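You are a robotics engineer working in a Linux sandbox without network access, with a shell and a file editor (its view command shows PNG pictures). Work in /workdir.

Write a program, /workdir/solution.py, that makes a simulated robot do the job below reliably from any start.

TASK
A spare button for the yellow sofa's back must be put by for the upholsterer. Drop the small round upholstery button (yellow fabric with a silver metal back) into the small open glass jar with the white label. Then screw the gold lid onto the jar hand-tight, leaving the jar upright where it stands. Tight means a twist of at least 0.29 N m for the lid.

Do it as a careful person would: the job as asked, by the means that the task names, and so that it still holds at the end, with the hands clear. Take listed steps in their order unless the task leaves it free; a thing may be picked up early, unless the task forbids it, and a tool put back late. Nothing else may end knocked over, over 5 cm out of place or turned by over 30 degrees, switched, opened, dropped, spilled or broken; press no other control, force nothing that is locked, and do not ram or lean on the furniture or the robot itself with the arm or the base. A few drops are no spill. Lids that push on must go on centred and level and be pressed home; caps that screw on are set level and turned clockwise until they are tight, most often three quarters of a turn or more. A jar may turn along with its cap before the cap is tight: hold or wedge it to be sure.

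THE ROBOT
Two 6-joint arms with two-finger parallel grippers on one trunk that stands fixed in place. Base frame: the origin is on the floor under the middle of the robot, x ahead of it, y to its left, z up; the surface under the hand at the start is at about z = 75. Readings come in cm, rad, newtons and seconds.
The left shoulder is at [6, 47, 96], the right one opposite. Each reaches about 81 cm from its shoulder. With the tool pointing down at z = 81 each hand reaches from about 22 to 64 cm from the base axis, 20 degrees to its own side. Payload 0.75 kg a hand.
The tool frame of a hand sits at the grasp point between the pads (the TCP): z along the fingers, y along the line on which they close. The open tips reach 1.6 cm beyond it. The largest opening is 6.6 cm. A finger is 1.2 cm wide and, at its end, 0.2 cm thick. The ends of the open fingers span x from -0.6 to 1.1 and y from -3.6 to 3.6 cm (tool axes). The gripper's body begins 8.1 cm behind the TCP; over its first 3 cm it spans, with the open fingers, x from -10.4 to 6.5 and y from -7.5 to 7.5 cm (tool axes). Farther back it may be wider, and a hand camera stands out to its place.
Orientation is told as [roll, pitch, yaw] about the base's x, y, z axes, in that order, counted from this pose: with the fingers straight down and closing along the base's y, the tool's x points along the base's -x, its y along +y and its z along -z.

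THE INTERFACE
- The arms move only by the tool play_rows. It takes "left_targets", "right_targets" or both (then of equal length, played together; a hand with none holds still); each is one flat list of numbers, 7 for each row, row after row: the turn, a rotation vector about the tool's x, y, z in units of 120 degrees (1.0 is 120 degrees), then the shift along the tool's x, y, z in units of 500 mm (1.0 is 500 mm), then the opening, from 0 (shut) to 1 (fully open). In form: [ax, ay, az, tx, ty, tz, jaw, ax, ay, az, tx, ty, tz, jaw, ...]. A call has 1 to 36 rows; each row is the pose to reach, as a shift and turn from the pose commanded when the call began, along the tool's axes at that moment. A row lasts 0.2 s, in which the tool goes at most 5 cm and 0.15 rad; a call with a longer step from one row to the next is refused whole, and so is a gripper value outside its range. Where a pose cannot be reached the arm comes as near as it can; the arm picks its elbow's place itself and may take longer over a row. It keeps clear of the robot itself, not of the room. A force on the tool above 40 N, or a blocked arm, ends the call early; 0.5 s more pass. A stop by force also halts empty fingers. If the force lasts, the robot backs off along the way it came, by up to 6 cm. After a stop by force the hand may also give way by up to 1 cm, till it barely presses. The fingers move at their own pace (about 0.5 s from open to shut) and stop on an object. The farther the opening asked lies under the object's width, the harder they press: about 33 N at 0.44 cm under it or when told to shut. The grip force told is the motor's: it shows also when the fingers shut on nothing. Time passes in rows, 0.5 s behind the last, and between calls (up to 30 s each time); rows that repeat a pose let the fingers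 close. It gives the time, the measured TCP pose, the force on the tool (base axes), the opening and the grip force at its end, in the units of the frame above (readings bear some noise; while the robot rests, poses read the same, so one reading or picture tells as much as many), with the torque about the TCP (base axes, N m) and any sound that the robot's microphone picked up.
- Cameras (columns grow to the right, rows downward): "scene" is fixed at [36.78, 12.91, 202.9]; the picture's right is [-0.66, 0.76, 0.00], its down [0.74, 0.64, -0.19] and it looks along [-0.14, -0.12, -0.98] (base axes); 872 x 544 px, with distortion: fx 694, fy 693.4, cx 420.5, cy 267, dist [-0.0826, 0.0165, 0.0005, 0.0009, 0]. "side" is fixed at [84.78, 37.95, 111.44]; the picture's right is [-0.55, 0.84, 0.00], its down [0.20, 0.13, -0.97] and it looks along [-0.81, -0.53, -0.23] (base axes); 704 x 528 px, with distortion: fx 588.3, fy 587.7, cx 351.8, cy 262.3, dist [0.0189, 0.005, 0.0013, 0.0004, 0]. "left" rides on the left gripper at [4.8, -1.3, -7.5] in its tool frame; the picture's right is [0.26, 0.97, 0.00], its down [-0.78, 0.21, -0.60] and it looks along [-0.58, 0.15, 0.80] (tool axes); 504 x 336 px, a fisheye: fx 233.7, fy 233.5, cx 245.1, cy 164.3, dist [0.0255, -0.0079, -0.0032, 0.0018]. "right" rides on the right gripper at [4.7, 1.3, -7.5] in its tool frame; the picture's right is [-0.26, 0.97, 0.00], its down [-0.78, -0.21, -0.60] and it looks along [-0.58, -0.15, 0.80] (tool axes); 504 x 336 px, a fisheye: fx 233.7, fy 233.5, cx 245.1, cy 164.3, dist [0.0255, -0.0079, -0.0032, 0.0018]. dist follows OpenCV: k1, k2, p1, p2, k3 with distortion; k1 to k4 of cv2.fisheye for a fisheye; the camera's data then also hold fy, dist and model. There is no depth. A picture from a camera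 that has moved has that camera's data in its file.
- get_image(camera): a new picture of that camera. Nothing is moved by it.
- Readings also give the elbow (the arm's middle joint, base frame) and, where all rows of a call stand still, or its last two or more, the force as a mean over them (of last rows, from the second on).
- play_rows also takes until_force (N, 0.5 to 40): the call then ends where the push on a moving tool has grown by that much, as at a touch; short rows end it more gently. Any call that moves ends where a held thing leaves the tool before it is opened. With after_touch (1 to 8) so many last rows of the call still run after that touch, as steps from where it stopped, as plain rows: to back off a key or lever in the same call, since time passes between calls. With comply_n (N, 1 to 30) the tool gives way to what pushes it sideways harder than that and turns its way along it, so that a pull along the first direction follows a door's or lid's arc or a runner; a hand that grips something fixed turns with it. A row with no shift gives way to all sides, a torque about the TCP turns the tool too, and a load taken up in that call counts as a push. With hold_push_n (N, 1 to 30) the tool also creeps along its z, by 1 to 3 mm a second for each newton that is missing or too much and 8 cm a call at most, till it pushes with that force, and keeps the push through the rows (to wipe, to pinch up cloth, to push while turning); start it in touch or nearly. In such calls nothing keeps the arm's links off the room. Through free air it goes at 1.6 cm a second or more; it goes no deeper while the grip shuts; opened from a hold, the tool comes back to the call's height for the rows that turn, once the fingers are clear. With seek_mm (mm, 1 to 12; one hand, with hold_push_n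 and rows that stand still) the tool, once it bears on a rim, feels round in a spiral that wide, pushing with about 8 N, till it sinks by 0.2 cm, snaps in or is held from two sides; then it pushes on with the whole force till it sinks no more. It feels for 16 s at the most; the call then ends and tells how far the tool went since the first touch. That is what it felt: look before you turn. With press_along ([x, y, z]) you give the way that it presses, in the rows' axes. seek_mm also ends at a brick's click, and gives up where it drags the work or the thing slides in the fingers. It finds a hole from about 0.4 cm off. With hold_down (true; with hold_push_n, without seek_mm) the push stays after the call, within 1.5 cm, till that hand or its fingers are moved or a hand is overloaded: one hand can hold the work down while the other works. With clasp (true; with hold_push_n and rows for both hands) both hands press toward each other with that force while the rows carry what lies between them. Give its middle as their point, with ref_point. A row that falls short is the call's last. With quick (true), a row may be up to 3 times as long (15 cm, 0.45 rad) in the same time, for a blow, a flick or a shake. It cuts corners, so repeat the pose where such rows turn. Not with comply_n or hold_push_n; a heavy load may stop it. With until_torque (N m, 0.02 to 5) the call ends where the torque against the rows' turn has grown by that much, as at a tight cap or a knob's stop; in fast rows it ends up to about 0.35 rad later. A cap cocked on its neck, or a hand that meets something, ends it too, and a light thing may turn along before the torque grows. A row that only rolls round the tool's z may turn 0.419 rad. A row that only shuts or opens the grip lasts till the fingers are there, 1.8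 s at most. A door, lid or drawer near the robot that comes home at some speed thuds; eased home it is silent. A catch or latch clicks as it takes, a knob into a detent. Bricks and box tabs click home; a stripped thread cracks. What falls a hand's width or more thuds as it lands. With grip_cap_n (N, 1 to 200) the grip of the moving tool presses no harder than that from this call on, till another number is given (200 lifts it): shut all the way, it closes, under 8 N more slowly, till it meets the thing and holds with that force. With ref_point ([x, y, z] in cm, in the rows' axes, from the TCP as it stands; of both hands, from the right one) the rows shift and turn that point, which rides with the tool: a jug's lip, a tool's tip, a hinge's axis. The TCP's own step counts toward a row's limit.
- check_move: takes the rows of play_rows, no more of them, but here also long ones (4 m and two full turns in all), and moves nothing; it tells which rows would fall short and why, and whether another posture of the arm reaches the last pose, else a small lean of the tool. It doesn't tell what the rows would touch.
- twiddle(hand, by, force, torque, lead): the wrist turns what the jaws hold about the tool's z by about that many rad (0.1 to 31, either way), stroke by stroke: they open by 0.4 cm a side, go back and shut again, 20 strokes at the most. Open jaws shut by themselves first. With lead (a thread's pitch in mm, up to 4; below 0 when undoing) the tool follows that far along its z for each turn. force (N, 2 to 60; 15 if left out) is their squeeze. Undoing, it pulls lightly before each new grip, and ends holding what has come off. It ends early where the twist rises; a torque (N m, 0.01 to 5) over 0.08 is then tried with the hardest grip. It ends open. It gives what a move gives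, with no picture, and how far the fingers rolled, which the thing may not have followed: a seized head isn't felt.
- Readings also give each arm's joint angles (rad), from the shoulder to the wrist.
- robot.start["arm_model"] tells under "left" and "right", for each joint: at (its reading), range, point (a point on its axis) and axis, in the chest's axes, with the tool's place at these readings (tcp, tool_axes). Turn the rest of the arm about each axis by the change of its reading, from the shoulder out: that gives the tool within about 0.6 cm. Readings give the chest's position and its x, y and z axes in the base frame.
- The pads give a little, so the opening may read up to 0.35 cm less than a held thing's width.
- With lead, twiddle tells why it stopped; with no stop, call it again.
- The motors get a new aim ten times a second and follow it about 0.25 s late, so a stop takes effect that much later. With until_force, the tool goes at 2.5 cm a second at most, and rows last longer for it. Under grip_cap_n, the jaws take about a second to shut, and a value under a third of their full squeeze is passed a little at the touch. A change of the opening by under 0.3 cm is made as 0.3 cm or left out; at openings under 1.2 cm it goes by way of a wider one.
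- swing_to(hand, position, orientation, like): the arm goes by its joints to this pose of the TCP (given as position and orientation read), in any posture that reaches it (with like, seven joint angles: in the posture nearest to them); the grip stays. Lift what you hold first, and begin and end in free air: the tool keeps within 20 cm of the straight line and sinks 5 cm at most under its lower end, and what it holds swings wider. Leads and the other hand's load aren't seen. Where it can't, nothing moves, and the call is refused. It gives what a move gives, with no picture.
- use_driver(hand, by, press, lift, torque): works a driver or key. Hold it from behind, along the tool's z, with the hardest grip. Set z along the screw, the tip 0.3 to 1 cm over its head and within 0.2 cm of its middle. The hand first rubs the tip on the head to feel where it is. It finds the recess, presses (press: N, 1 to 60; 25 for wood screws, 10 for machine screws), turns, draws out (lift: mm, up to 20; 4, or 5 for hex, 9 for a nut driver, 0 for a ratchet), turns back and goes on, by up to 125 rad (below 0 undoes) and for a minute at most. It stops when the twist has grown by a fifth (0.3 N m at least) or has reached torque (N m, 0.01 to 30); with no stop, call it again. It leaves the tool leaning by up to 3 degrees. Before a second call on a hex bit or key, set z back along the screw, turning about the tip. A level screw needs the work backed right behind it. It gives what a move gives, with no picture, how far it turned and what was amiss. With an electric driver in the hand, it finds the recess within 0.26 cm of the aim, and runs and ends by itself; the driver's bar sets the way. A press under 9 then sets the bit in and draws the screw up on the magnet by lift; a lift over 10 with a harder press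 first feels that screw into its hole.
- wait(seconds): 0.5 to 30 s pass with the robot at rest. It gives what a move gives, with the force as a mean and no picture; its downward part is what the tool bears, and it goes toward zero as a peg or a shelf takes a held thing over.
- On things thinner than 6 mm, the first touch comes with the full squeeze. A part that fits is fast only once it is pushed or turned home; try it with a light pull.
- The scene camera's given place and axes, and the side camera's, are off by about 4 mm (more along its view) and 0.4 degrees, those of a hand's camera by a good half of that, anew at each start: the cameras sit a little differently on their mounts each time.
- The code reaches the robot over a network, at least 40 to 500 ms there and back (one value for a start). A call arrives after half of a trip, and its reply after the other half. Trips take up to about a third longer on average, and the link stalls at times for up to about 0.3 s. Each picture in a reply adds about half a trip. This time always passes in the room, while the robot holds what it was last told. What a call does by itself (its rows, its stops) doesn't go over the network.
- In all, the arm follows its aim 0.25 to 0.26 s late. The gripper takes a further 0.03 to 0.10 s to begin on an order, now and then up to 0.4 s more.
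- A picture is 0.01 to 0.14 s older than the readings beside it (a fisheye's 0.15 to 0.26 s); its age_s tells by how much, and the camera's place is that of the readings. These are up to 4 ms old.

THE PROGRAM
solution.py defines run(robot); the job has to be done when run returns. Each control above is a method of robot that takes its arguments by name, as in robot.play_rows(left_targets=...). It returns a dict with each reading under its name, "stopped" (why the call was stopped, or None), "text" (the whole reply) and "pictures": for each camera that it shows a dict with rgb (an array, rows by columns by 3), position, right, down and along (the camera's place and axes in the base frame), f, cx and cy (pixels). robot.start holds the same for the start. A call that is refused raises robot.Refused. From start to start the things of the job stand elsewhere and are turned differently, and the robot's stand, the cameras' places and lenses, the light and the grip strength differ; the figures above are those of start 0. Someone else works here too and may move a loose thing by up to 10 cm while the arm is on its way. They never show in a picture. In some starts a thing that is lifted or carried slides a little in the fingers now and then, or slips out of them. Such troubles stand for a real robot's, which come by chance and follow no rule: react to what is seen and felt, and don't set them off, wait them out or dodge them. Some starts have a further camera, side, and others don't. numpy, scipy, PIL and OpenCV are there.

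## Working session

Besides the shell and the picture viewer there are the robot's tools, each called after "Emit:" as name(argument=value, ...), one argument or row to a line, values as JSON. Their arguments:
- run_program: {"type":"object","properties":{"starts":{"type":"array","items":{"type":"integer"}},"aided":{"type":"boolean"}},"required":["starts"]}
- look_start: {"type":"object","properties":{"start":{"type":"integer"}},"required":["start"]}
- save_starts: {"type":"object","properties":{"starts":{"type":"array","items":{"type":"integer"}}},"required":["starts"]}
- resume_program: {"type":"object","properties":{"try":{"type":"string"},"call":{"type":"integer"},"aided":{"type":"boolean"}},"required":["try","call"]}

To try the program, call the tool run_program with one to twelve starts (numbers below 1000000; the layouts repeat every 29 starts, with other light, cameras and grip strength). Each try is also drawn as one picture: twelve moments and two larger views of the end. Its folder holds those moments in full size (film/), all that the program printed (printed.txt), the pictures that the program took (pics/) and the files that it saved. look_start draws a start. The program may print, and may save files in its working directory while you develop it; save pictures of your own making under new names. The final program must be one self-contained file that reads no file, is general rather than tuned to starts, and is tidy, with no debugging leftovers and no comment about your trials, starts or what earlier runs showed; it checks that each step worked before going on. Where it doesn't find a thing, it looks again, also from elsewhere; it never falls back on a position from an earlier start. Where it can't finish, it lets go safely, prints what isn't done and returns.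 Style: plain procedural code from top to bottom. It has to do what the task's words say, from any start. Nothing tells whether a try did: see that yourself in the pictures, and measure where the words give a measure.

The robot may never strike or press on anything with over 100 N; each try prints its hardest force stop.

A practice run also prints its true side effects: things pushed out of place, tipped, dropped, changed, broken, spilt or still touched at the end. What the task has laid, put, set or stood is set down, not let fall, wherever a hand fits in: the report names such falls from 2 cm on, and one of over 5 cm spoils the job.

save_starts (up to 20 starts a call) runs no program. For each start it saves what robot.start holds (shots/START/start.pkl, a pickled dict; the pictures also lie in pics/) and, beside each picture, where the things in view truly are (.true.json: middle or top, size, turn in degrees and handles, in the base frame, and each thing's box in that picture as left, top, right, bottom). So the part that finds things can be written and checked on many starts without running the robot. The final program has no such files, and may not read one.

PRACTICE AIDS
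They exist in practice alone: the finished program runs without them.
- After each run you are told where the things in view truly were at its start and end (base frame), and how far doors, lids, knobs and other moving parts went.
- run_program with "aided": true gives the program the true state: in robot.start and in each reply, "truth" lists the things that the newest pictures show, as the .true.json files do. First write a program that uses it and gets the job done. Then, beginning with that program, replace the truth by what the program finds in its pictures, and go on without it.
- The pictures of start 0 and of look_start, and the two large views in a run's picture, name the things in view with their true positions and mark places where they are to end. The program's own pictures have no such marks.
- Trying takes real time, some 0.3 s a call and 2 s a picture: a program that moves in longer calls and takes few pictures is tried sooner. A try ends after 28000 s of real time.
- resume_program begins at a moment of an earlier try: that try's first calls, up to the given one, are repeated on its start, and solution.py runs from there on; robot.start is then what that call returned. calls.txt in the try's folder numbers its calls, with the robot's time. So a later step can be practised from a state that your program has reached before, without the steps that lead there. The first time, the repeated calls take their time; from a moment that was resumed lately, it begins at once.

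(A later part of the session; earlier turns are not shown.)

```bash
cd /workdir && ls && wc -l src/* && cat src/10_head.py src/20_geom.py
```

```text
__pycache__
crop.py
dev
mk.sh
mont.py
pics
res.py
runs
shots
show.py
solution.py
src
start0
t1.py
t10.py
t11.py
t12.py
t13.py
t2.py
t3.py
t4.py
t5.py
t6.py
t7.py
t8.py
t9.py
tab.py
v
   48 src/10_head.py
  235 src/20_geom.py
  176 src/30_cam.py
   76 src/40_plan.py
  199 src/50_task.py
  734 total
"""Drop the upholstery button into the glass jar and screw the gold lid on.

Lengths are in cm, angles in rad, forces in N. Places are in the base frame.
"""
import cv2
import numpy as np
from scipy.spatial.transform import Rotation

HANDS = ("left", "right")
UP = np.array([0.0, 0.0, 1.0])
DEG = np.pi / 180

# The arms
TOOL_DOWN = np.diag([-1.0, 1.0, -1.0])
JOINTS = [0, 1, 3, 4, 5, 6]
# Friction holds a joint still while its aim leads it by less than these angles, back or ahead.
DEAD_BAND = np.array([[-0.12, -1.65, -0.5, -0.35, -0.45, -0.3], [0.12, 0.55, 0.5, 0.35, 0.3, 0.3]]) * DEG
STIFFNESS = np.array([60, 130, 220, 12, 37, 11])  # N m per rad
WRIST = 20.0
PARK = {"left": [30.0, 42.0, 103.0], "right": [30.0, -42.0, 103.0]}
PLATE_FRONT, PLATE_TOP = 18.5, 83.5

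# The grippers, in their tool frame
OPENING = 6.6
TIPS = np.array([0.4, 0.0, 1.6])
FINGER_OUTLINE = np.array([[1.44, 1.59, -1.4], [0.91, 0.0, 1.6], [-0.12, 0.0, 1.6], [-1.11, 0.24, -1.4]])
GRIPPER = np.array([[x, y, -8.5] for x in (-3.0, 3.4) for y in (-7.5, -4.0, 0.0, 4.0, 7.5)]
                   + [[x, y, -4.5] for x in (-2.4, 2.9) for y in (-6.5, 6.5)]
                   + [[6.5, 0, -8], [-7, 0, -10], [-11, 0, -10], [3.4, 0, -15], [3.4, 0, -22]])

# The things
TABLE = 75.0
JAR_RADIUS, JAR_TOP = 3.4, TABLE + 9.3
HEIGHT = {"ring": TABLE + 7.8, "lid": TABLE + 0.75, "button": TABLE + 0.5}
WIDTH = {"lid": (5.2, 6.0), "button": (0.5, 3.1)}
SQUEEZE = {"lid": 200, "button": 7, "jar": 200}
TRAVEL = JAR_TOP + 8.0
HOLD_LEAN = 65 * DEG
STROKE = 80 * DEG

arms = {}
readings = {}


class Trouble(Exception):
    """A step could not be done."""


# ---------------------------------------------------------------- geometry

def unit(v):
    return v / (np.linalg.norm(v, axis=-1, keepdims=True) + 1e-12)


def turn(rotvec):
    return Rotation.from_rotvec(rotvec).as_matrix()


def turn_of(matrix):
    return Rotation.from_matrix(matrix).as_rotvec()


def heading(azimuth):
    return np.array([np.cos(azimuth), np.sin(azimuth), 0.0])


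def leaning(azimuth, lean):
    """Tool axes with level jaws and the fingers leaning out toward the azimuth."""
    return turn(UP * azimuth) @ turn([0.0, -lean, 0.0]) @ TOOL_DOWN


def maximise(score, middle, spread, first=1500, rounds=20):
    """Population search for the best row of parameters; gives it and its score."""
    rng = np.random.default_rng(0)
    rows = middle + rng.normal(size=(first, len(middle))) * spread
    rows[0] = middle
    values = score(rows)
    for _ in range(rounds):
        best = np.argsort(-values)[:40]
        rows, values = rows[best], values[best]
        a, b, c = rng.integers(40, size=(3, 50 * len(middle)))
        new = rows[a] + (rows[b] - rows[c]) * rng.uniform(0.05, 0.8, (len(a), 1))
        rows, values = np.vstack([rows, new]), np.r_[values, score(new)]
    return rows[values.argmax()], values.max()


# -------------------------------------------------------------------- arms

def set_up_arms(start):
    readings.clear()
    readings.update(start)
    chest, origin = np.array(start["chest axes"]).T, np.array(start["chest position"])
    for hand in HANDS:
        model = start["arm_model"][hand]
        arms[hand] = {
            "at": np.array(model["at"])[JOINTS],
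            "range": np.array(model["range"])[JOINTS],
            "points": np.array(model["point"])[JOINTS] @ chest.T + origin,
            "axes": unit(np.array(model["axis"])[JOINTS] @ chest.T),
            "tcp": chest @ model["tcp"] + origin,
            "tool": turn(turn_of(chest @ np.array(model["tool_axes"]).T)),
            "aim": read_pose(hand),  # the pose that the motors were last told
            "band": DEAD_BAND,       # as learnt on the way
            "lead": np.zeros(6),     # where each joint's aim lies in that band
            "jaw": 1.0,
            "twist": np.eye(3),      # the true tool axes, seen from the read ones
            "mount": np.zeros(3),    # the hand camera's true place, seen from the given one
        }


def forward(hand, angles):
    """TCP, tool axes and Jacobian at these joint angles."""
    arm = arms[hand]
    turns = turn(arm["axes"] * (angles - arm["at"])[:, None])
    rot, shift, axes, points = np.eye(3), np.zeros(3), [], []
    for axis, point, joint in zip(arm["axes"], arm["points"], turns):
        axes.append(rot @ axis)
        points.append(rot @ point + shift)
        shift = shift + rot @ (point - joint @ point)
        rot = rot @ joint
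    tcp = rot @ arm["tcp"] + shift
    return tcp, rot @ arm["tool"], np.vstack([np.cross(axes, tcp - points).T, np.transpose(axes)])


def inverse(hand, place, axes, angles=None):
    """Joint angles for a pose as the motors would read it."""
    if angles is None:
        angles = np.array(readings[hand + "_joint angles"])[JOINTS]
    weight = np.array([1, 1, 1, 20, 20, 20])
    for _ in range(60):
        tcp, tool, jacobian = forward(hand, angles)
        miss = weight * np.r_[place - tcp, turn_of(axes @ tool.T)]
        if np.abs(miss).max() < 1e-3:
            break
        jacobian = jacobian * weight[:, None]
        step = np.linalg.solve(jacobian.T @ jacobian + 0.05 * np.eye(6), jacobian.T @ miss)
        angles = angles + step * min(1.0, 0.4 / np.abs(step).max())
    return angles


def read_pose(hand):
    axes = Rotation.from_euler("xyz", readings[hand + "_orientation"]).as_matrix() @ TOOL_DOWN
    return np.array(readings[hand + "_position"], float), axes


def pose(hand):
    """The TCP and the tool's true axes."""
    place, axes = read_pose(hand)
    return place, axes @ arms[hand]["twist"]


def shoulder(hand):
    return arms[hand]["points"][1]


def bearing(hand, place):
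    away = place - shoulder(hand)
    return np.arctan2(away[1], away[0])


def joints(hand):
    return inverse(hand, *read_pose(hand))


def send(robot, hand, aims, **options):
    """Play motor aims as rows; gives the reason if the call ended early."""
    arm = arms[hand]
    place, axes = arm["aim"]
    rows = []
    for to_place, to_axes in aims:
        rows += [*(turn_of(axes.T @ to_axes) / (120 * DEG)), *(axes.T @ (to_place - place) / 50), arm["jaw"]]
    reply = robot.play_rows(**{hand + "_targets": [float(v) for v in rows]}, **options)
    readings.update(reply)
    stopped = reply["stopped"] or ("out of reach" if "out of reach" in reply["text"] else None)
    arm["aim"] = read_pose(hand) if stopped else aims[-1]
    return stopped


def follow(robot, hand, poses, press=None, **options):
    """Lead the tool through true poses across the joints' dead bands; in touch, press down by `press`."""
    arm = arms[hand]
    angles, lead, aims = joints(hand), arm["lead"], [arm["aim"]]
    for place, axes in poses:
        wanted = inverse(hand, place, axes @ arm["twist"].T, angles)
        lead, angles = np.clip(lead + 15 * (wanted - angles), *arm["band"]), wanted
        if press is not None:
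            lead[1] = arm["band"][1, 1] if press else arm["band"][:, 1].mean()
        load = -(press or 0) * forward(hand, angles)[2][2] / 100 / STIFFNESS
        aims += line(aims[-1], forward(hand, angles + lead + load), 4.8, 0.145)
    for first in range(1, len(aims), 36):
        stopped = send(robot, hand, aims[first:first + 36], **options)
        if stopped:
            break
    found = inverse(hand, *arm["aim"]) - joints(hand) - (0 if stopped else load)
    if press is None and not stopped:
        learn_band(arm, lead, found)
    arm["lead"] = np.clip(found, *arm["band"])
    print('     lag', found / DEG, 'miss', pose(hand)[0] - place)  #dev
    return stopped


def learn_band(arm, lead, found):
    """Shift each edge at which a joint was driven toward the lead that it really took."""
    driven = arm["band"] == lead
    band = np.clip(arm["band"] + 0.7 * driven * (found - lead), DEAD_BAND - 0.8 * DEG, DEAD_BAND + 0.8 * DEG)
    width, usual = band[1] - band[0], DEAD_BAND[1] - DEAD_BAND[0]
    excess = width - np.clip(width, 0.6 * usual, 1.4 * usual)
    arm["band"] = band + driven[::-1] * [excess, -excess]


def line(start, end, step=2.5, turn_step=0.1):
    """Poses along the straight way from one pose to another."""
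    way, swing = end[0] - start[0], turn_of(end[1] @ start[1].T)
    count = int(max(np.linalg.norm(way) / step, np.linalg.norm(swing) / turn_step)) + 1
    return [(start[0] + way * k / count, turn(swing * k / count) @ start[1]) for k in range(1, count + 1)]


def move(robot, hand, place, axes, within=None, step=2.5, tries=6):
    """Go straight to a pose; with `within`, correct until the TCP is that near. Gives the miss."""
    for _ in range(tries if within else 1):
        follow(robot, hand, line(pose(hand), (place, axes), step) + [(place, axes)] * 2)
        at, tool = pose(hand)
        miss = max(np.linalg.norm(at - place), 5 * np.linalg.norm(turn_of(tool @ axes.T)))
        if within and miss < within:
            break
    return miss


def descend(robot, hand, place, axes, within):
    """Come down to a place in ever shorter steps, each of which makes good the last one's drift."""
    for _ in range(8):
        height = pose(hand)[0][2] - place[2]
        move(robot, hand, place + max(0.0, 0.5 * height - 0.15) * UP, axes, step=0.6)
        miss = pose(hand)[0] - place
        if miss[2] < 0.12 and np.linalg.norm(miss[:2]) < within:
            return
        if readings[hand + "_force"][2] > 14:
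            return


def set_jaws(robot, hand, width, **options):
    """Open or shut the fingers; gives the opening that they reach."""
    arms[hand]["jaw"] = width / OPENING
    send(robot, hand, [arms[hand]["aim"]], **options)
    return readings[hand + "_grip_width"]


def posture(hand, place, axes):
    """Joint angles for a pose with the elbow up and the wrist bent forward."""
    angles = inverse(hand, place, axes, np.array([bearing(hand, place), 0.6, 1.2, 0.0, 1.0, 0.0]))
    if angles[4] < 0:
        angles[3:] = angles[3] + np.pi, -angles[4], angles[5] + np.pi
    return (angles + np.pi) % (2 * np.pi) - np.pi


def swing(robot, hand, place, axes):
    """Go by the joints from one pose in free air to another, never straightening the wrist."""
    twist = arms[hand]["twist"]
    first, last = joints(hand), posture(hand, place, axes @ twist.T)
    floor = min(pose(hand)[0][2], place[2])
    count = max(len(line(pose(hand), (place, axes))), int(np.abs(last - first).max() / 0.12))
    poses = [forward(hand, angles) for angles in np.linspace(first, last, count + 1)[1:]]
    follow(robot, hand, [(np.maximum(at, [-np.inf, -np.inf, floor]), tool @ twist) for at, tool, _ in poses])
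    if np.linalg.norm(pose(hand)[0] - place) > 4:
        raise Trouble(f"the {hand} arm was stopped on its way")


def awkwardness(hand, place, axes, jar=None):
    """Zero for an easy pose; grows near full stretch, a straight wrist, limits, the plate and the jar."""
    stretch = np.linalg.norm(place - WRIST * axes[:, 2] - shoulder(hand))
    if stretch > 60:
        return 10 * stretch
    angles = posture(hand, place, axes) / DEG
    corners = place + GRIPPER @ axes.T
    room = np.maximum(corners[:, 0] - PLATE_FRONT, corners[:, 2] - PLATE_TOP).min()
    if jar is not None:
        aside = np.linalg.norm((corners - jar)[:, :2], axis=1) - JAR_RADIUS
        room = min(room, np.maximum(aside, corners[:, 2] - JAR_TOP).min())
    excess = [(stretch - 53) / 2, 2 * (stretch - 57.5), (30 - angles[4]) / 6,
              (np.abs(angles).max() - 145) / 5, 2 * (3 - room)]
    return (np.maximum(excess, 0) ** 2).sum()
```

```bash
cd /workdir && cat src/30_cam.py src/40_plan.py
```

```text
# ----------------------------------------------------------------- cameras

def project(view, points):
    """Pixel columns and rows of points of the base frame."""
    x, y, z = np.moveaxis(((points - view["place"]) @ view["axes"]).astype(np.float32), -1, 0)
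    k = [float(v) for v in view["dist"]]
    if view["model"] == "fisheye":
        r = np.hypot(x, y) + 1e-9
        a = np.arctan2(r, z)
        scale = a * (1 + a**2 * (k[0] + a**2 * (k[1] + a**2 * (k[2] + a**2 * k[3])))) / r
        u, v = x * scale, y * scale
    else:
        x, y = x / np.maximum(z, 1e-3), y / np.maximum(z, 1e-3)
        r2 = np.minimum(x * x + y * y, 2.0)
        scale = 1 + r2 * (k[0] + r2 * (k[1] + r2 * k[4]))
        u = x * scale + 2 * k[2] * x * y + k[3] * (r2 + 2 * x * x)
        v = y * scale + 2 * k[3] * x * y + k[2] * (r2 + 2 * y * y)
    return np.float32(view["cx"] + view["f"] * u), np.float32(view["cy"] + view["fy"] * v)


def sample(view, image, points):
    """The image's values at a table of points; NaN where nothing shows."""
    return cv2.remap(image, *project(view, points), cv2.INTER_LINEAR, borderValue=(np.nan,) * 4)


def make_view(name, picture):
    """A picture with its camera's pose and three layers: yellowness, brightness, glare."""
    view = {"fy": picture["f"], "dist": np.zeros(5), "model": "radial", **picture}
    view["place"] = np.array(picture["position"], float)
    view["axes"] = np.array([picture["right"], picture["down"], picture["along"]], float).T
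    rgb = picture["rgb"].astype(np.float32) + 8
    view["layers"] = np.dstack([np.log(rgb[..., :2].mean(axis=2) / rgb[..., 2]), np.log(rgb.mean(axis=2)),
                                np.clip((rgb[..., :2].min(axis=2) - 235) / 15, 0, 1)])
    yellow, light, _ = cv2.split(cv2.GaussianBlur(view["layers"], (0, 0), 1.0))
    view["hidden"] = np.zeros(light.shape, bool)
    if name in HANDS:
        fingers = cv2.morphologyEx(np.uint8((light < np.log(70)) & (yellow < 0.4)), cv2.MORPH_OPEN, np.ones((5, 5)))
        view["hidden"] = cv2.dilate(fingers, np.ones((5, 5))) > 0
        tcp, tool = read_pose(name)
        rot = tool @ arms[name]["twist"] @ tool.T
        view["place"], view["axes"] = tcp + rot @ (view["place"] - tcp + tool @ arms[name]["mount"]), rot @ view["axes"]
    return view


def look(robot, name):
    return make_view(name, robot.get_image(camera=name)["pictures"][name])


def calibrate_camera(hand, view):
    """Find the hand camera's true place from the outline of the open fingers; tells if it did."""
    tcp, tool = pose(hand)
    points, normals = [], []
    for side in (-1, 1):
        outline = (FINGER_OUTLINE + [0, readings[hand + "_grip_width"] / 2, 0]) * [1, side, 1] @ tool.T + tcp
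        for a, b in zip(outline, outline[1:]):
            points.append(np.linspace(a, b, 14)[1:-1])
            normals.append(side * unit(np.cross(points[-1] - view["place"], b - a)))
    points, normals, shift = np.vstack(points), np.vstack(normals), np.zeros(3)
    for gap, spread in ((0.25, 0.3), (0.06, 0.08)):
        grey = cv2.GaussianBlur(view["rgb"].mean(axis=2, dtype=np.float32), (0, 0), 12 * gap)

        def score(rows):
            outer, inner = (sample(view, grey, points + out * normals - rows[:, None]) for out in (gap, -gap))
            return np.nan_to_num(np.tanh((outer - inner) / 100)).mean(axis=1)

        shift, value = maximise(score, shift, spread, 400, 12)
    if value > 0.3:
        arms[hand]["mount"] += tool.T @ shift
    print('mount', hand, arms[hand]["mount"], value)  #dev
    return value > 0.3


# ---------------------------------------------------------- finding things

# Each thing shows round edges with yellow on one side. An edge is the outline of a thin
# hoop: radius, height over the thing's middle, half thickness, +1 if the yellow lies
# inside it or -1 if outside, how wide the yellow is, and the arc that shows (degrees from
# the side that faces the camera).
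EDGES = {
    "lid": [(2.78, 0.65, 0.10, 1, 0.7, 75, 285), (2.83, -0.70, 0.05, 1, 0.7, -70, 70)],
    "ring": [(2.68, 0.0, 0.15, 1, 0.15, -180, 180), (2.68, 0.0, 0.15, -1, 0.15, -180, 180)],
    "button": [(1.20, -0.10, 0.20, 1, 0.16, -180, 180), (1.08, 0.15, 0.0, -1, 0.16, -180, 180)],
}


def edge_pairs(view, edges, middles, axis, gap, spacing):
    """For each middle, points just inside and just outside the yellow along all its edges."""
    toward = view["place"] - middles
    front = unit(toward - np.outer(toward @ axis, axis))[:, None]
    side = np.cross(axis, front)
    inside, outside = [], []
    for radius, height, half, sign, width, first, last in edges:
        angle = np.arange(first + spacing / 2, last, spacing)[:, None] * DEG
        spoke = front * np.cos(angle) + side * np.sin(angle)
        hoop = middles[:, None] + height * axis + radius * spoke
        normal = sign * unit(np.cross(hoop - view["place"], np.cross(axis, spoke)))
        inside.append(hoop + (half - min(gap, width)) * normal)
        outside.append(hoop + (half + gap) * normal)
    return np.concatenate(inside, axis=1), np.concatenate(outside, axis=1)


def blurred(view, sigma):
    image = cv2.GaussianBlur(view["layers"], (0, 0), sigma)
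    image[view["hidden"]] = np.nan
    return image


def contrast(view, image, inside, outside):
    """How much yellower the inner points are; glare on the gold counts as yellow."""
    a, b = sample(view, image, inside), sample(view, image, outside)
    step = a - b
    glare = np.where(a[..., 2] > 0, a[..., 2] * step[..., 1], -np.inf)
    return np.nan_to_num(np.maximum(step[..., 0], glare), nan=0.0)


def search(view, kind, around, reach, axis=UP):
    """The best place of a thing at the height of `around`, and a score of up to 1."""
    xs, ys = (np.arange(-r, r + 0.1, 0.25) for r in np.broadcast_to(reach, 2))
    middles = around + np.stack(np.broadcast_arrays(xs[:, None], ys, 0.0), axis=-1).reshape(-1, 3)
    image = blurred(view, max(0.5, 0.08 * view["f"] / np.linalg.norm(around - view["place"])))
    for spacing, keep in ((45, 400), (10, 1)):
        scores = []
        for part in np.array_split(middles, len(middles) // 10000 + 1):
            steps = contrast(view, image, *edge_pairs(view, EDGES[kind], part, axis, 0.6 if kind == "lid" else 0.35, spacing))
            if kind in ("ring", "button"):
                steps = np.minimum(*np.split(steps, 2, axis=1))
            scores.append(np.clip(steps / (0.25 if kind == "lid" else 0.12), -0.3, 1).mean(axis=1))
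        scores = np.concatenate(scores)
        middles = middles[np.argsort(-scores)[:keep]]
    return middles[0], scores.max()


def fit(view, kind, middle, axis=UP, tilt=0.0, edges=None):
    """Refine a thing's middle, and its axis by about `tilt`; also gives the share of edges seen."""
    edges = edges or EDGES[kind]
    size = edges[0][0]
    for gap, share in ((0.2, 1.0), (0.1, 0.3), (0.06, 0.1)):
        distance = np.linalg.norm(middle - view["place"])
        gap = max(gap, 1.2 * distance / view["f"])
        image = blurred(view, 0.6 * gap * view["f"] / distance)
        pairs = [points[0] - middle for points in edge_pairs(view, edges, middle[None], axis, gap, 4)]
        along = unit(middle - view["place"])
        across = unit(np.cross(along, axis))
        shifts = np.array([across, np.cross(along, across), along * 0.3 * distance / size]) * 0.3 * share
        tilts = np.array([across, np.cross(axis, across)]) * tilt * share**0.5

        def steps(rows):
            rot = np.swapaxes(turn(rows[:, 3:] @ tilts), 1, 2)
            return contrast(view, image, *[p @ rot + (middle + rows[:, :3] @ shifts)[:, None] for p in pairs])

        def score(rows):
            return np.tanh(np.maximum(steps(rows), -0.05) / 0.4).mean(axis=1) - 0.001 * (rows**2).sum(axis=1)

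        best, value = maximise(score, np.zeros(5), 1.0, 400, 12)
        seen = (steps(best[None]) > 0.07).mean()
        middle, axis = middle + best[:3] @ shifts, turn(best[3:] @ tilts) @ axis
    fit.value = value  #dev
    return middle, axis, seen



def hide(view, kind, middle, axis):
    """Mask a held thing so that its edges are not taken for those of another."""
    outline = edge_pairs(view, EDGES[kind], middle[None], axis, 0.2, 10)[1][0]
    hull = cv2.convexHull(np.int32(np.stack(project(view, outline), axis=-1)))
    view["hidden"] = cv2.fillConvexPoly(np.uint8(view["hidden"]), hull, 1) > 0


def spot(view, kind, guess, reach, axis=UP, tilt=0.0, least=0.55):
    """A thing's middle and axis in a close picture, or None if it does not show."""
    middle, score = search(view, kind, guess, reach, axis)
    middle, axis, seen = fit(view, kind, middle, axis, tilt)
    print('spot', kind, middle, 'd', middle - guess, 'tilt', axis[:2] / DEG, 'sc %.2f seen %.2f' % (score, seen))  #dev
    return (middle, axis) if seen > least else None


# ---------------------------------------------------------------- planning

def grip_place(kind, middle, axes):
    """Where the TCP goes to pinch a thing, with the fingertips just over its underside."""
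    outward = axes[:, 2] * [1, 1, 0]
    height = TABLE - HEIGHT[kind] + (0.2 if kind == "lid" else 0.1) + 0.7 * np.linalg.norm(outward)
    return middle + (0.6 if kind == "lid" else 0.8) * outward + height * UP - axes @ TIPS


def drop_place(jar, axes):
    return jar + (JAR_TOP - HEIGHT["ring"] + 0.3) * UP - axes @ TIPS


def hold_place(jar, axes, short):
    """Where the TCP goes to pinch the jar's body, with the tips `short` of its middle."""
    return jar - 3.8 * UP - short * unit(axes[:, 2] * [1, 1, 0]) - axes @ TIPS


def backed_off(place, axes, height):
    """A place on the way in, so much higher up, from which the hand camera sees the goal."""
    back = UP - 2 * axes[:, 2]
    return place + height * back / back[2]


def overhead(place, axes):
    return backed_off(place, axes, 6.0) * [1, 1, 0] + TRAVEL * UP


def approach_cost(hand, place, axes, jar):
    stops = (place, backed_off(place, axes, 6.0), overhead(place, axes))
    return max(awkwardness(hand, stop, axes, jar) for stop in stops)


def best_azimuth(hand, lean, middle, place_of, jar):
    """The cost and tool axes of the easiest side from which to come in at this lean."""
    options = []
    for offset in np.arange(-120, 121, 15) * DEG:
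        axes = leaning(bearing(hand, middle) + offset, lean)
        options.append((approach_cost(hand, place_of(axes), axes, jar) + 0.3 * offset**2, axes))
    return min(options, key=lambda option: option[0])


def plan_button(button, jar):
    """The hand for the button, with its axes for picking and for dropping."""
    options = []
    for hand in HANDS:
        for lean in np.array([5, 15, 25, 35, 45]) * DEG:
            pick_cost, pick = best_azimuth(hand, lean, button, lambda axes: grip_place("button", button, axes), jar)
            drop_cost, drop = best_azimuth(hand, lean, jar, lambda axes: drop_place(jar, axes), None)
            options.append((pick_cost + drop_cost + 8 * (lean - 15 * DEG)**2, hand, pick, drop))
    plan_button.cost = min(o[0] for o in options)  #dev
    return min(options, key=lambda option: option[0])[1:]


def plan_lid(lid, jar):
    """Which hand turns and which holds, and how both lean so that they stay apart."""
    turner, holder = sorted(HANDS, key=lambda hand: np.linalg.norm(lid - shoulder(hand)))
    holds = bearing(holder, jar) + np.arange(-90, 91, 5) * DEG
    hold_costs = [approach_cost(holder, hold_place(jar, axes, 1.5), axes, None)
                  for axes in (leaning(azimuth, HOLD_LEAN) for azimuth in holds)]
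    turns = bearing(turner, jar) + np.arange(-90, 91, 10) * DEG
    options = []
    for lean in np.arange(25, 51, 5) * DEG:
        pick_cost, pick = best_azimuth(turner, lean, lid, lambda axes: grip_place("lid", lid, axes), jar)
        costs = np.array([awkwardness(turner, grip_place("lid", jar + 2.5 * UP, axes), axes)
                          for axes in (leaning(azimuth, lean) for azimuth in turns)])
        for middle in turns[4:-4]:
            within = np.abs(turns - middle) < STROKE / 2 + DEG
            for hold, hold_cost in zip(holds, hold_costs):
                crowding = max(0.0, 125 - np.arccos(np.cos(turns[within] - hold).max()) / DEG)
                cost = pick_cost + costs[within].max() + hold_cost + 0.1 * crowding**2 + 12 * lean**2
                options.append((cost, pick, leaning(middle + STROKE / 2, lean), leaning(hold, HOLD_LEAN)))
    plan_lid.cost = min(o[0] for o in options)  #dev
    return (turner, holder, *min(options, key=lambda option: option[0])[1:])
```

```bash
cd /workdir && cat src/50_task.py; cat dev/wrap.py; cat dev/lib.py; cat show.py; cat res.py; cat mk.sh
```

```text
# ------------------------------------------------------------------- steps

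def level(hand, middle, axis):
    """Correct a hand's twist so that the axis that it saw stands upright; gives the middle anew."""
    tcp, tool = read_pose(hand)
    rot = turn(np.cross(axis, UP))
    arms[hand]["twist"] = tool.T @ rot @ tool @ arms[hand]["twist"]
    return tcp + rot @ (middle - tcp)


def home_in(robot, hand, kind, middle, axes, stops):
    """Come nearer stop by stop, looking at each until the thing stays where it was seen."""
    for offset, steady in stops:
        for _ in range(4):
            move(robot, hand, middle + offset, axes, within=0.6, tries=2)
            found = spot(look(robot, hand), kind, middle, 3.5, tilt=0.05)
            if not found or np.linalg.norm(found[0] - middle) > 4:
                raise Trouble(f"the {kind} is not where it was seen")
            before, middle = middle, found[0] if kind == "button" else level(hand, *found)
            if np.linalg.norm(middle - before) < steady:
                break
        else:
            raise Trouble(f"the {kind} does not stay in one place")
    return middle


def withdraw(robot, hand):
    """Back out the way in and rise over everything."""
    place, axes = pose(hand)
    if place[2] < TRAVEL - 2:
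        back = backed_off(place, axes, min(6.0, TRAVEL - place[2])), axes
        follow(robot, hand, line((place, axes), back, 1.5) + line(back, (back[0] * [1, 1, 0] + TRAVEL * UP, axes)))


def park(robot, hand):
    withdraw(robot, hand)
    swing(robot, hand, np.array(PARK[hand]), TOOL_DOWN)


def holds(hand, kind):
    return WIDTH[kind][0] < readings[hand + "_grip_width"] < WIDTH[kind][1] and arms[hand]["jaw"] == 0


def pick_up(robot, hand, kind, middle, axes):
    """Pinch a thing that lies on the table and lift it."""
    offset = grip_place(kind, np.zeros(3), axes)
    swing(robot, hand, overhead(middle + offset, axes), axes)
    stops = [(backed_off(offset, axes, height), steady) for height, steady in ((6.0, 1.5), (3.0, 0.25))]
    middle = home_in(robot, hand, kind, middle, axes, stops)
    descend(robot, hand, middle + offset + 1.7 * UP, axes, 0.2)
    descend(robot, hand, middle + offset, axes, 0.2)
    found = spot(look(robot, hand), kind, middle, 1.0)
    if not found or np.linalg.norm(found[0] - middle) > 0.7:
        raise Trouble(f"the {kind} is not between the fingers")
    set_jaws(robot, hand, 0.0, grip_cap_n=SQUEEZE[kind])
    place, axes = pose(hand)
    move(robot, hand, place + 2.0 * UP, axes, step=1.0)
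    if not holds(hand, kind):
        raise Trouble(f"the fingers missed the {kind}")
    withdraw(robot, hand)


def drop_button(robot, button, jar):
    hand, pick, drop = plan_button(button, jar)
    pick_up(robot, hand, "button", button, pick)
    offset = drop_place(np.zeros(3), drop)
    swing(robot, hand, overhead(jar + offset, drop), drop)
    jar = home_in(robot, hand, "ring", jar, drop, [(backed_off(offset, drop, 5.0), 1.5), (offset + 1.5 * UP, 0.3)])
    descend(robot, hand, jar + offset, drop, 0.2)
    set_jaws(robot, hand, readings[hand + "_grip_width"] + 0.8)
    look(robot, hand)
    move(robot, hand, jar + offset + 3 * UP, drop)
    set_jaws(robot, hand, OPENING)
    look(robot, hand)
    withdraw(robot, hand)
    look(robot, hand)
    park(robot, hand)
    look(robot, "scene")


def hold_jar(robot, hand, jar, axes):
    offset = hold_place(np.zeros(3), axes, 4.5)
    swing(robot, hand, overhead(jar + hold_place(np.zeros(3), axes, 1.5), axes), axes)
    jar = home_in(robot, hand, "ring", jar, axes, [(offset + 8 * UP, 0.3)])
    move(robot, hand, hold_place(jar, axes, 4.0), axes, within=0.3)
    move(robot, hand, hold_place(jar, axes, 3.0), axes, within=0.15, step=0.5)
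    spot(look(robot, hand), "ring", jar, 2.0, tilt=0.05)
    move(robot, hand, hold_place(jar, axes, 1.2), axes, step=0.4)
    set_jaws(robot, hand, 0.0, grip_cap_n=SQUEEZE["jar"])
    deepen_hold(robot, hand, 6.3)
    look(robot, hand)


def deepen_hold(robot, hand, least):
    """The jar is a little wider than the jaws open: push them on until they span at least so much."""
    for _ in range(4):
        width = readings[hand + "_grip_width"]
        if width > least:
            return
        short = np.sqrt(JAR_RADIUS**2 - (width / 2)**2) - np.sqrt(JAR_RADIUS**2 - (least / 2)**2)
        set_jaws(robot, hand, OPENING)
        place, axes = pose(hand)
        follow(robot, hand, line((place, axes), (place + (1.4 * short + 0.2) * unit(axes[:, 2] * [1, 1, 0]), axes), 0.3), press=0)
        set_jaws(robot, hand, 0.0)


def turned(middle, start, angle, step):
    """Poses of a turn about the vertical through a point."""
    turns = turn(np.outer(np.linspace(0, angle, int(abs(angle) / step) + 2)[1:], UP))
    return [(middle + rot @ (start[0] - middle), rot @ start[1]) for rot in turns]


def close_jar(robot, lid, jar):
    turner, holder, pick, first, hold = plan_lid(lid, jar)
    hold_jar(robot, holder, jar, hold)
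    pick_up(robot, turner, "lid", lid, pick)
    offset = grip_place("lid", np.zeros(3), first)
    swing(robot, turner, (jar + offset) * [1, 1, 0] + TRAVEL * UP, first)
    for attempt in range(4):
        for height in (6.0, 4.5, 3.5):
            move(robot, turner, jar + offset + height * UP, first)
            view = look(robot, turner)
            tcp, tool = pose(turner)
            lid, axis = spot(view, "lid", tcp - offset, 1.0, tilt=0.02, least=0.3)
            offset = tcp - lid
            hide(view, "lid", lid, axis)
            jar = spot(view, "ring", jar, 2.0, least=0.1)[0]
        descend(robot, turner, jar + offset + 2.55 * UP, first, 0.06)
        look(robot, turner)
        look(robot, holder)
        move(robot, turner, jar + offset + 1.6 * UP, first, step=0.15)
        follow(robot, turner, [pose(turner)] * 3, press=4)
        look(robot, turner)
        look(robot, holder)
        high = (pose(turner)[0] - offset - jar)[2]
        print('!seat %.2f' % high, np.array(_TRUTH['lid']['centre']) - _TRUTH['button jar']['centre'])  #dev
        if _TRUTH['lid']['centre'][2] < 84.7:
            break
    start = pose(turner)
    rel = lambda: (_TRUTH['lid']['yaw'] - _TRUTH['button jar']['yaw']) % 360
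    rel0 = rel()
    tight = 0
    for stroke in range(7):
        now = pose(turner)
        stopped = follow(robot, turner, turned(now[0] - offset, now, -STROKE, 0.05), press=5, until_torque=0.25)
        look(robot, holder)
        if stopped:
            for k in range(3):
                follow(robot, turner, [pose(turner)] * 2, press=8)
                deepen_hold(robot, holder, 6.45)
                now = pose(turner)
                r1 = rel()
                stopped = follow(robot, turner, turned(now[0] - offset, now, -20 * DEG, 0.02), press=8, until_torque=0.5)
                print('!t', (rel0 - r1) % 360, (rel0 - rel()) % 360, _TRUTH['button jar']['yaw'], readings[holder + '_grip_width'], str(stopped)[30:50])  #dev
                tight += bool(stopped)
        follow(robot, turner, [pose(turner)], press=0)
        if tight:
            break
        set_jaws(robot, turner, OPENING)
        place, axes = pose(turner)
        move(robot, turner, place + 2.2 * UP, axes, step=1.0)
        move(robot, turner, start[0] + 2.5 * UP, first)
        look(robot, turner)
        descend(robot, turner, start[0], first, 0.2)
        set_jaws(robot, turner, 0.0)
    follow(robot, turner, [pose(turner)] * 2, press=8)
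    set_jaws(robot, holder, OPENING)
    place, axes = pose(holder)
    move(robot, holder, place - 3.5 * unit(axes[:, 2] * [1, 1, 0]), axes, step=0.4)
    follow(robot, turner, [pose(turner)] * 2, press=0)
    set_jaws(robot, turner, OPENING)
    place, axes = pose(turner)
    move(robot, turner, place + 2.5 * UP, axes, step=0.6)
    look(robot, turner)
    park(robot, turner)
    look(robot, holder)
    park(robot, holder)
    look(robot, "scene")


def run(robot):
    set_up_arms(robot.start)
    for hand in HANDS:
        calibrate_camera(hand, make_view(hand, robot.start["pictures"][hand]))
    for hand in HANDS:
        park(robot, hand)
    view = look(robot, "scene")
    at = {kind: search(view, kind, np.array([40.0, 0.0, HEIGHT[kind]]), (20, 40))[0] for kind in HEIGHT}
    for _ in range(3):
        try:
            drop_button(robot, at["button"], at["ring"])
            break
        except Trouble as trouble:
            print("!", trouble)
            for hand in HANDS:
                park(robot, hand)
            view = look(robot, "scene")
            at = {kind: search(view, kind, np.array([40.0, 0.0, HEIGHT[kind]]), (20, 40))[0] for kind in HEIGHT}
    close_jar(robot, at["lid"], at["ring"])

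# ======== dev wrapper ========
import pickle as _pk, io as _io, contextlib as _cl, traceback as _tb
_LOG=[]; _TRUTH={}
class _Rob:
    def __init__(s,r): s.r=r; s.start=r.start; s.Refused=r.Refused; s.n=0; s.keep('start',{},r.start)
    def keep(s,name,kw,rep):
        for t in rep.get('truth',[]): _TRUTH[t['name']]=t
        import copy
        _LOG.append((name,kw,dict(rep),{k:v for k,v in readings.items() if k not in('pictures','truth','text')},{h:{k:copy.deepcopy(v) for k,v in a.items() if k in('twist','mount','aim','band','lead','jaw')} for h,a in arms.items()}))
    def __getattr__(s,name):
        def f(**kw):
            rep=getattr(s.r,name)(**kw); s.n+=1; s.keep(name,kw,rep)
            tr=' '.join(f"{k[:1] if k!='button jar' else 'j'}{_TRUTH[k]['centre']}y{_TRUTH[k].get('yaw')}t{_TRUTH[k].get('tilt')}" for k in('upholstery button','button jar','lid') if k in _TRUTH).replace(', ',' ')
            if name=='get_image': print(f'  #{s.n} pic',kw['camera'])
            else:
                h='left' if 'left_targets' in kw else 'right'
                ex=[l for l in rep['text'].split('\n') if not l.startswith(('left_','right_','chest','t:')) and 'joints allow' not in l and not l.startswith('stops so far')]
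                if h+'_position' in rep: print(f"  #{s.n} t{rep['t']:.0f} {h[0]}{len(kw.get(h+'_targets',[]))//7} p{rep[h+'_position']} F{rep[h+'_force']} T{rep[h+'_torque']} w{rep[h+'_grip_width']} g{rep[h+'_gripper_force']:.0f}".replace(', ',' '),tr if tr!=getattr(_Rob,'last','') else '',*ex); _Rob.last=tr
            return rep
        return f
_run=run
def run(robot):
    np.set_printoptions(suppress=True,linewidth=200,precision=2)
    buf=_io.StringIO()
    try:
        with _cl.redirect_stdout(buf): _run(_Rob(robot))
    except Exception: buf.write(_tb.format_exc()+'!EXC '+_tb.format_exc().split('\n')[-2])
    open('out.txt','w').write(buf.getvalue()); _pk.dump(_LOG,open('log.pkl','wb'))
    print('\n'.join(l for l in buf.getvalue().split('\n') if l[:1] in('!','N','D'))[-700:])
import glob,pickle,json,time,sys
for _f in sorted(glob.glob('/workdir/src/*.py')): exec(open(_f).read(),globals())
np.set_printoptions(suppress=True,linewidth=200,precision=2)
def load(s):
    d=pickle.load(open(f'/workdir/shots/{s}/start.pkl','rb')); T={}
    for f in glob.glob(f'/workdir/shots/{s}/pics/*.true.json'):
        for t in json.load(open(f))['things']: T[t['name']]=t
    return d,T
def old_views(run):
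    L=pickle.load(open(f'/workdir/runs/{run}/log.pkl','rb')); set_up_arms(L[0][1]); out=[];T={}
    for t,r in L:
        T.update({x['name']:x for x in r['truth']})
        if t.startswith('pic'):
            readings.update(r['S']); n=t.split()[1]; v=make_view(n,r['pictures'][n]); v['name']=n; v['tag']=t; v['T']=dict(T); v['tcp']=read_pose(n) if n in HANDS else None; out.append(v)
    return out
def views(run):
    L=pickle.load(open(f'/workdir/runs/{run}/log.pkl','rb')); set_up_arms(L[0][2]); out={};T={}
    for i,(name,kw,r,rd,ar) in enumerate(L):
        T.update({x['name']:x for x in r.get('truth',[])})
        if name=='get_image':
            readings.update(rd); n=kw['camera']
            for h in ar: arms[h].update(ar[h])
            v=make_view(n,r['pictures'][n]); v['name']=n; v['T']=dict(T); v['tcp']=pose(n) if n in HANDS else None; v['rd']=rd; v['ar']=ar; out[i]=v
    return out
def draw(v,items,K=3,size=420):
    im=cv2.resize(v['rgb'][...,::-1],None,fx=K,fy=K,interpolation=cv2.INTER_CUBIC); U=[]
    for e,m,a in items:
        p=edge_pairs(v,EDGES[e] if isinstance(e,str) else e,np.array(m,float)[None],a,0,8)[0]; u=np.stack(project(v,p),-1)[0]; U.append(u)
        for x in u: cv2.circle(im,tuple(int(round(t)) for t in (x+.5)*K-.5),1,(255,0,0),-1)
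    U=np.vstack(U)*K; c=(U.min(0)+U.max(0))/2; w=(U.max(0)-U.min(0)).max()*1.25
    return cv2.resize(cv2.getRectSubPix(im,(int(w),int(w)),tuple(map(float,c))),(size,size),interpolation=cv2.INTER_AREA if w>size else cv2.INTER_LINEAR)
def sheet(ims,cols,out='/workdir/v/a.png'):
    ims=list(ims)
    while len(ims)%cols: ims.append(np.zeros_like(ims[0]))
    cv2.imwrite(out,np.vstack([np.hstack(ims[i:i+cols]) for i in range(0,len(ims),cols)]))
NAME={'lid':'lid','ring':'button jar','button':'upholstery button'}
import re,sys
# compact view of out.txt: show.py run first last [flags]
run=sys.argv[1]; a=int(sys.argv[2]) if len(sys.argv)>2 else 0; b=int(sys.argv[3]) if len(sys.argv)>3 else 9999; fl=sys.argv[4] if len(sys.argv)>4 else ''
n=0; last={}; out=[]
for l in open(f'/workdir/runs/{run}/out.txt').read().split('\n'):
    m=re.match(r'  #(\d+)',l)
    if m: n=int(m[1])
    def f(m):
        same=last.get(m[1])==m[0]; last[m[1]]=m[0]; return '' if same else m[0]
    l=re.sub(r' ([ujl])\[[^]]*\]y\S*',f,l)
    if 'T' not in fl: l=re.sub(r' T\[\S+ \S+ (\S+)\]',r' T\1',l)
    l=re.sub(r'F\[(\S+) (\S+) (\S+)\]',lambda m:'F%.0f,%.0f,%.0f'%tuple(map(float,m.groups())),l)
    l=re.sub(r' t\d+ ',' ',l); l=re.sub(r'\s+',' ',l).replace('[ ','[').replace(' ]',']').replace('.0t','t').strip()
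    l=re.sub(r' w6\.(6|59|58|57) g[01]','',l); l=re.sub(r'\(the readings are from.*?measured one','',l)
    if not a<=n<=b: continue
    if l.startswith('lag'):
        if 'l' in fl: out[-1]+=' '+l
        elif 'm' in fl: out[-1]+=' m'+l.split('miss ')[1]
    elif l.startswith('spot') and 'pic' in out[-1][:12]: out[-1]+=l[4:]
    elif not l.startswith('! ') or 'the' in l: out.append(l)
print('\n'.join(o[:330] for o in out))
# res.py run call devfile : builds solution.py that restores the arm state after that call and runs step(robot)
import pickle,sys,base64,os
run,n,f=sys.argv[1],int(sys.argv[2]),sys.argv[3]
L=pickle.load(open(f'/workdir/runs/{run}/log.pkl','rb'))
st={k:v for k,v in L[0][2].items() if k not in('pictures','truth','text')}
blob=base64.b64encode(pickle.dumps((st,L[n+1][3],L[n+1][4]))).decode()
open('/workdir/dev/_r.py','w').write(open(f).read()+f'''
def run(robot):
    import pickle,base64
    st,rd,ar=pickle.loads(base64.b64decode("{blob}"))
    set_up_arms(st); readings.update(rd)
    for h in ar: arms[h].update(ar[h])
    step(robot)
''')
os.system('/workdir/mk.sh dev/_r.py')
#!/bin/sh
# dev build; "./mk.sh final" strips the dev lines and the wrapper
cd /workdir
if [ "$1" = final ]; then cat src/*.py | grep -v '#dev$' > solution.py; else cat src/*.py $1 dev/wrap.py > solution.py; fi
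python3 -m py_compile solution.py && wc -l solution.py
```

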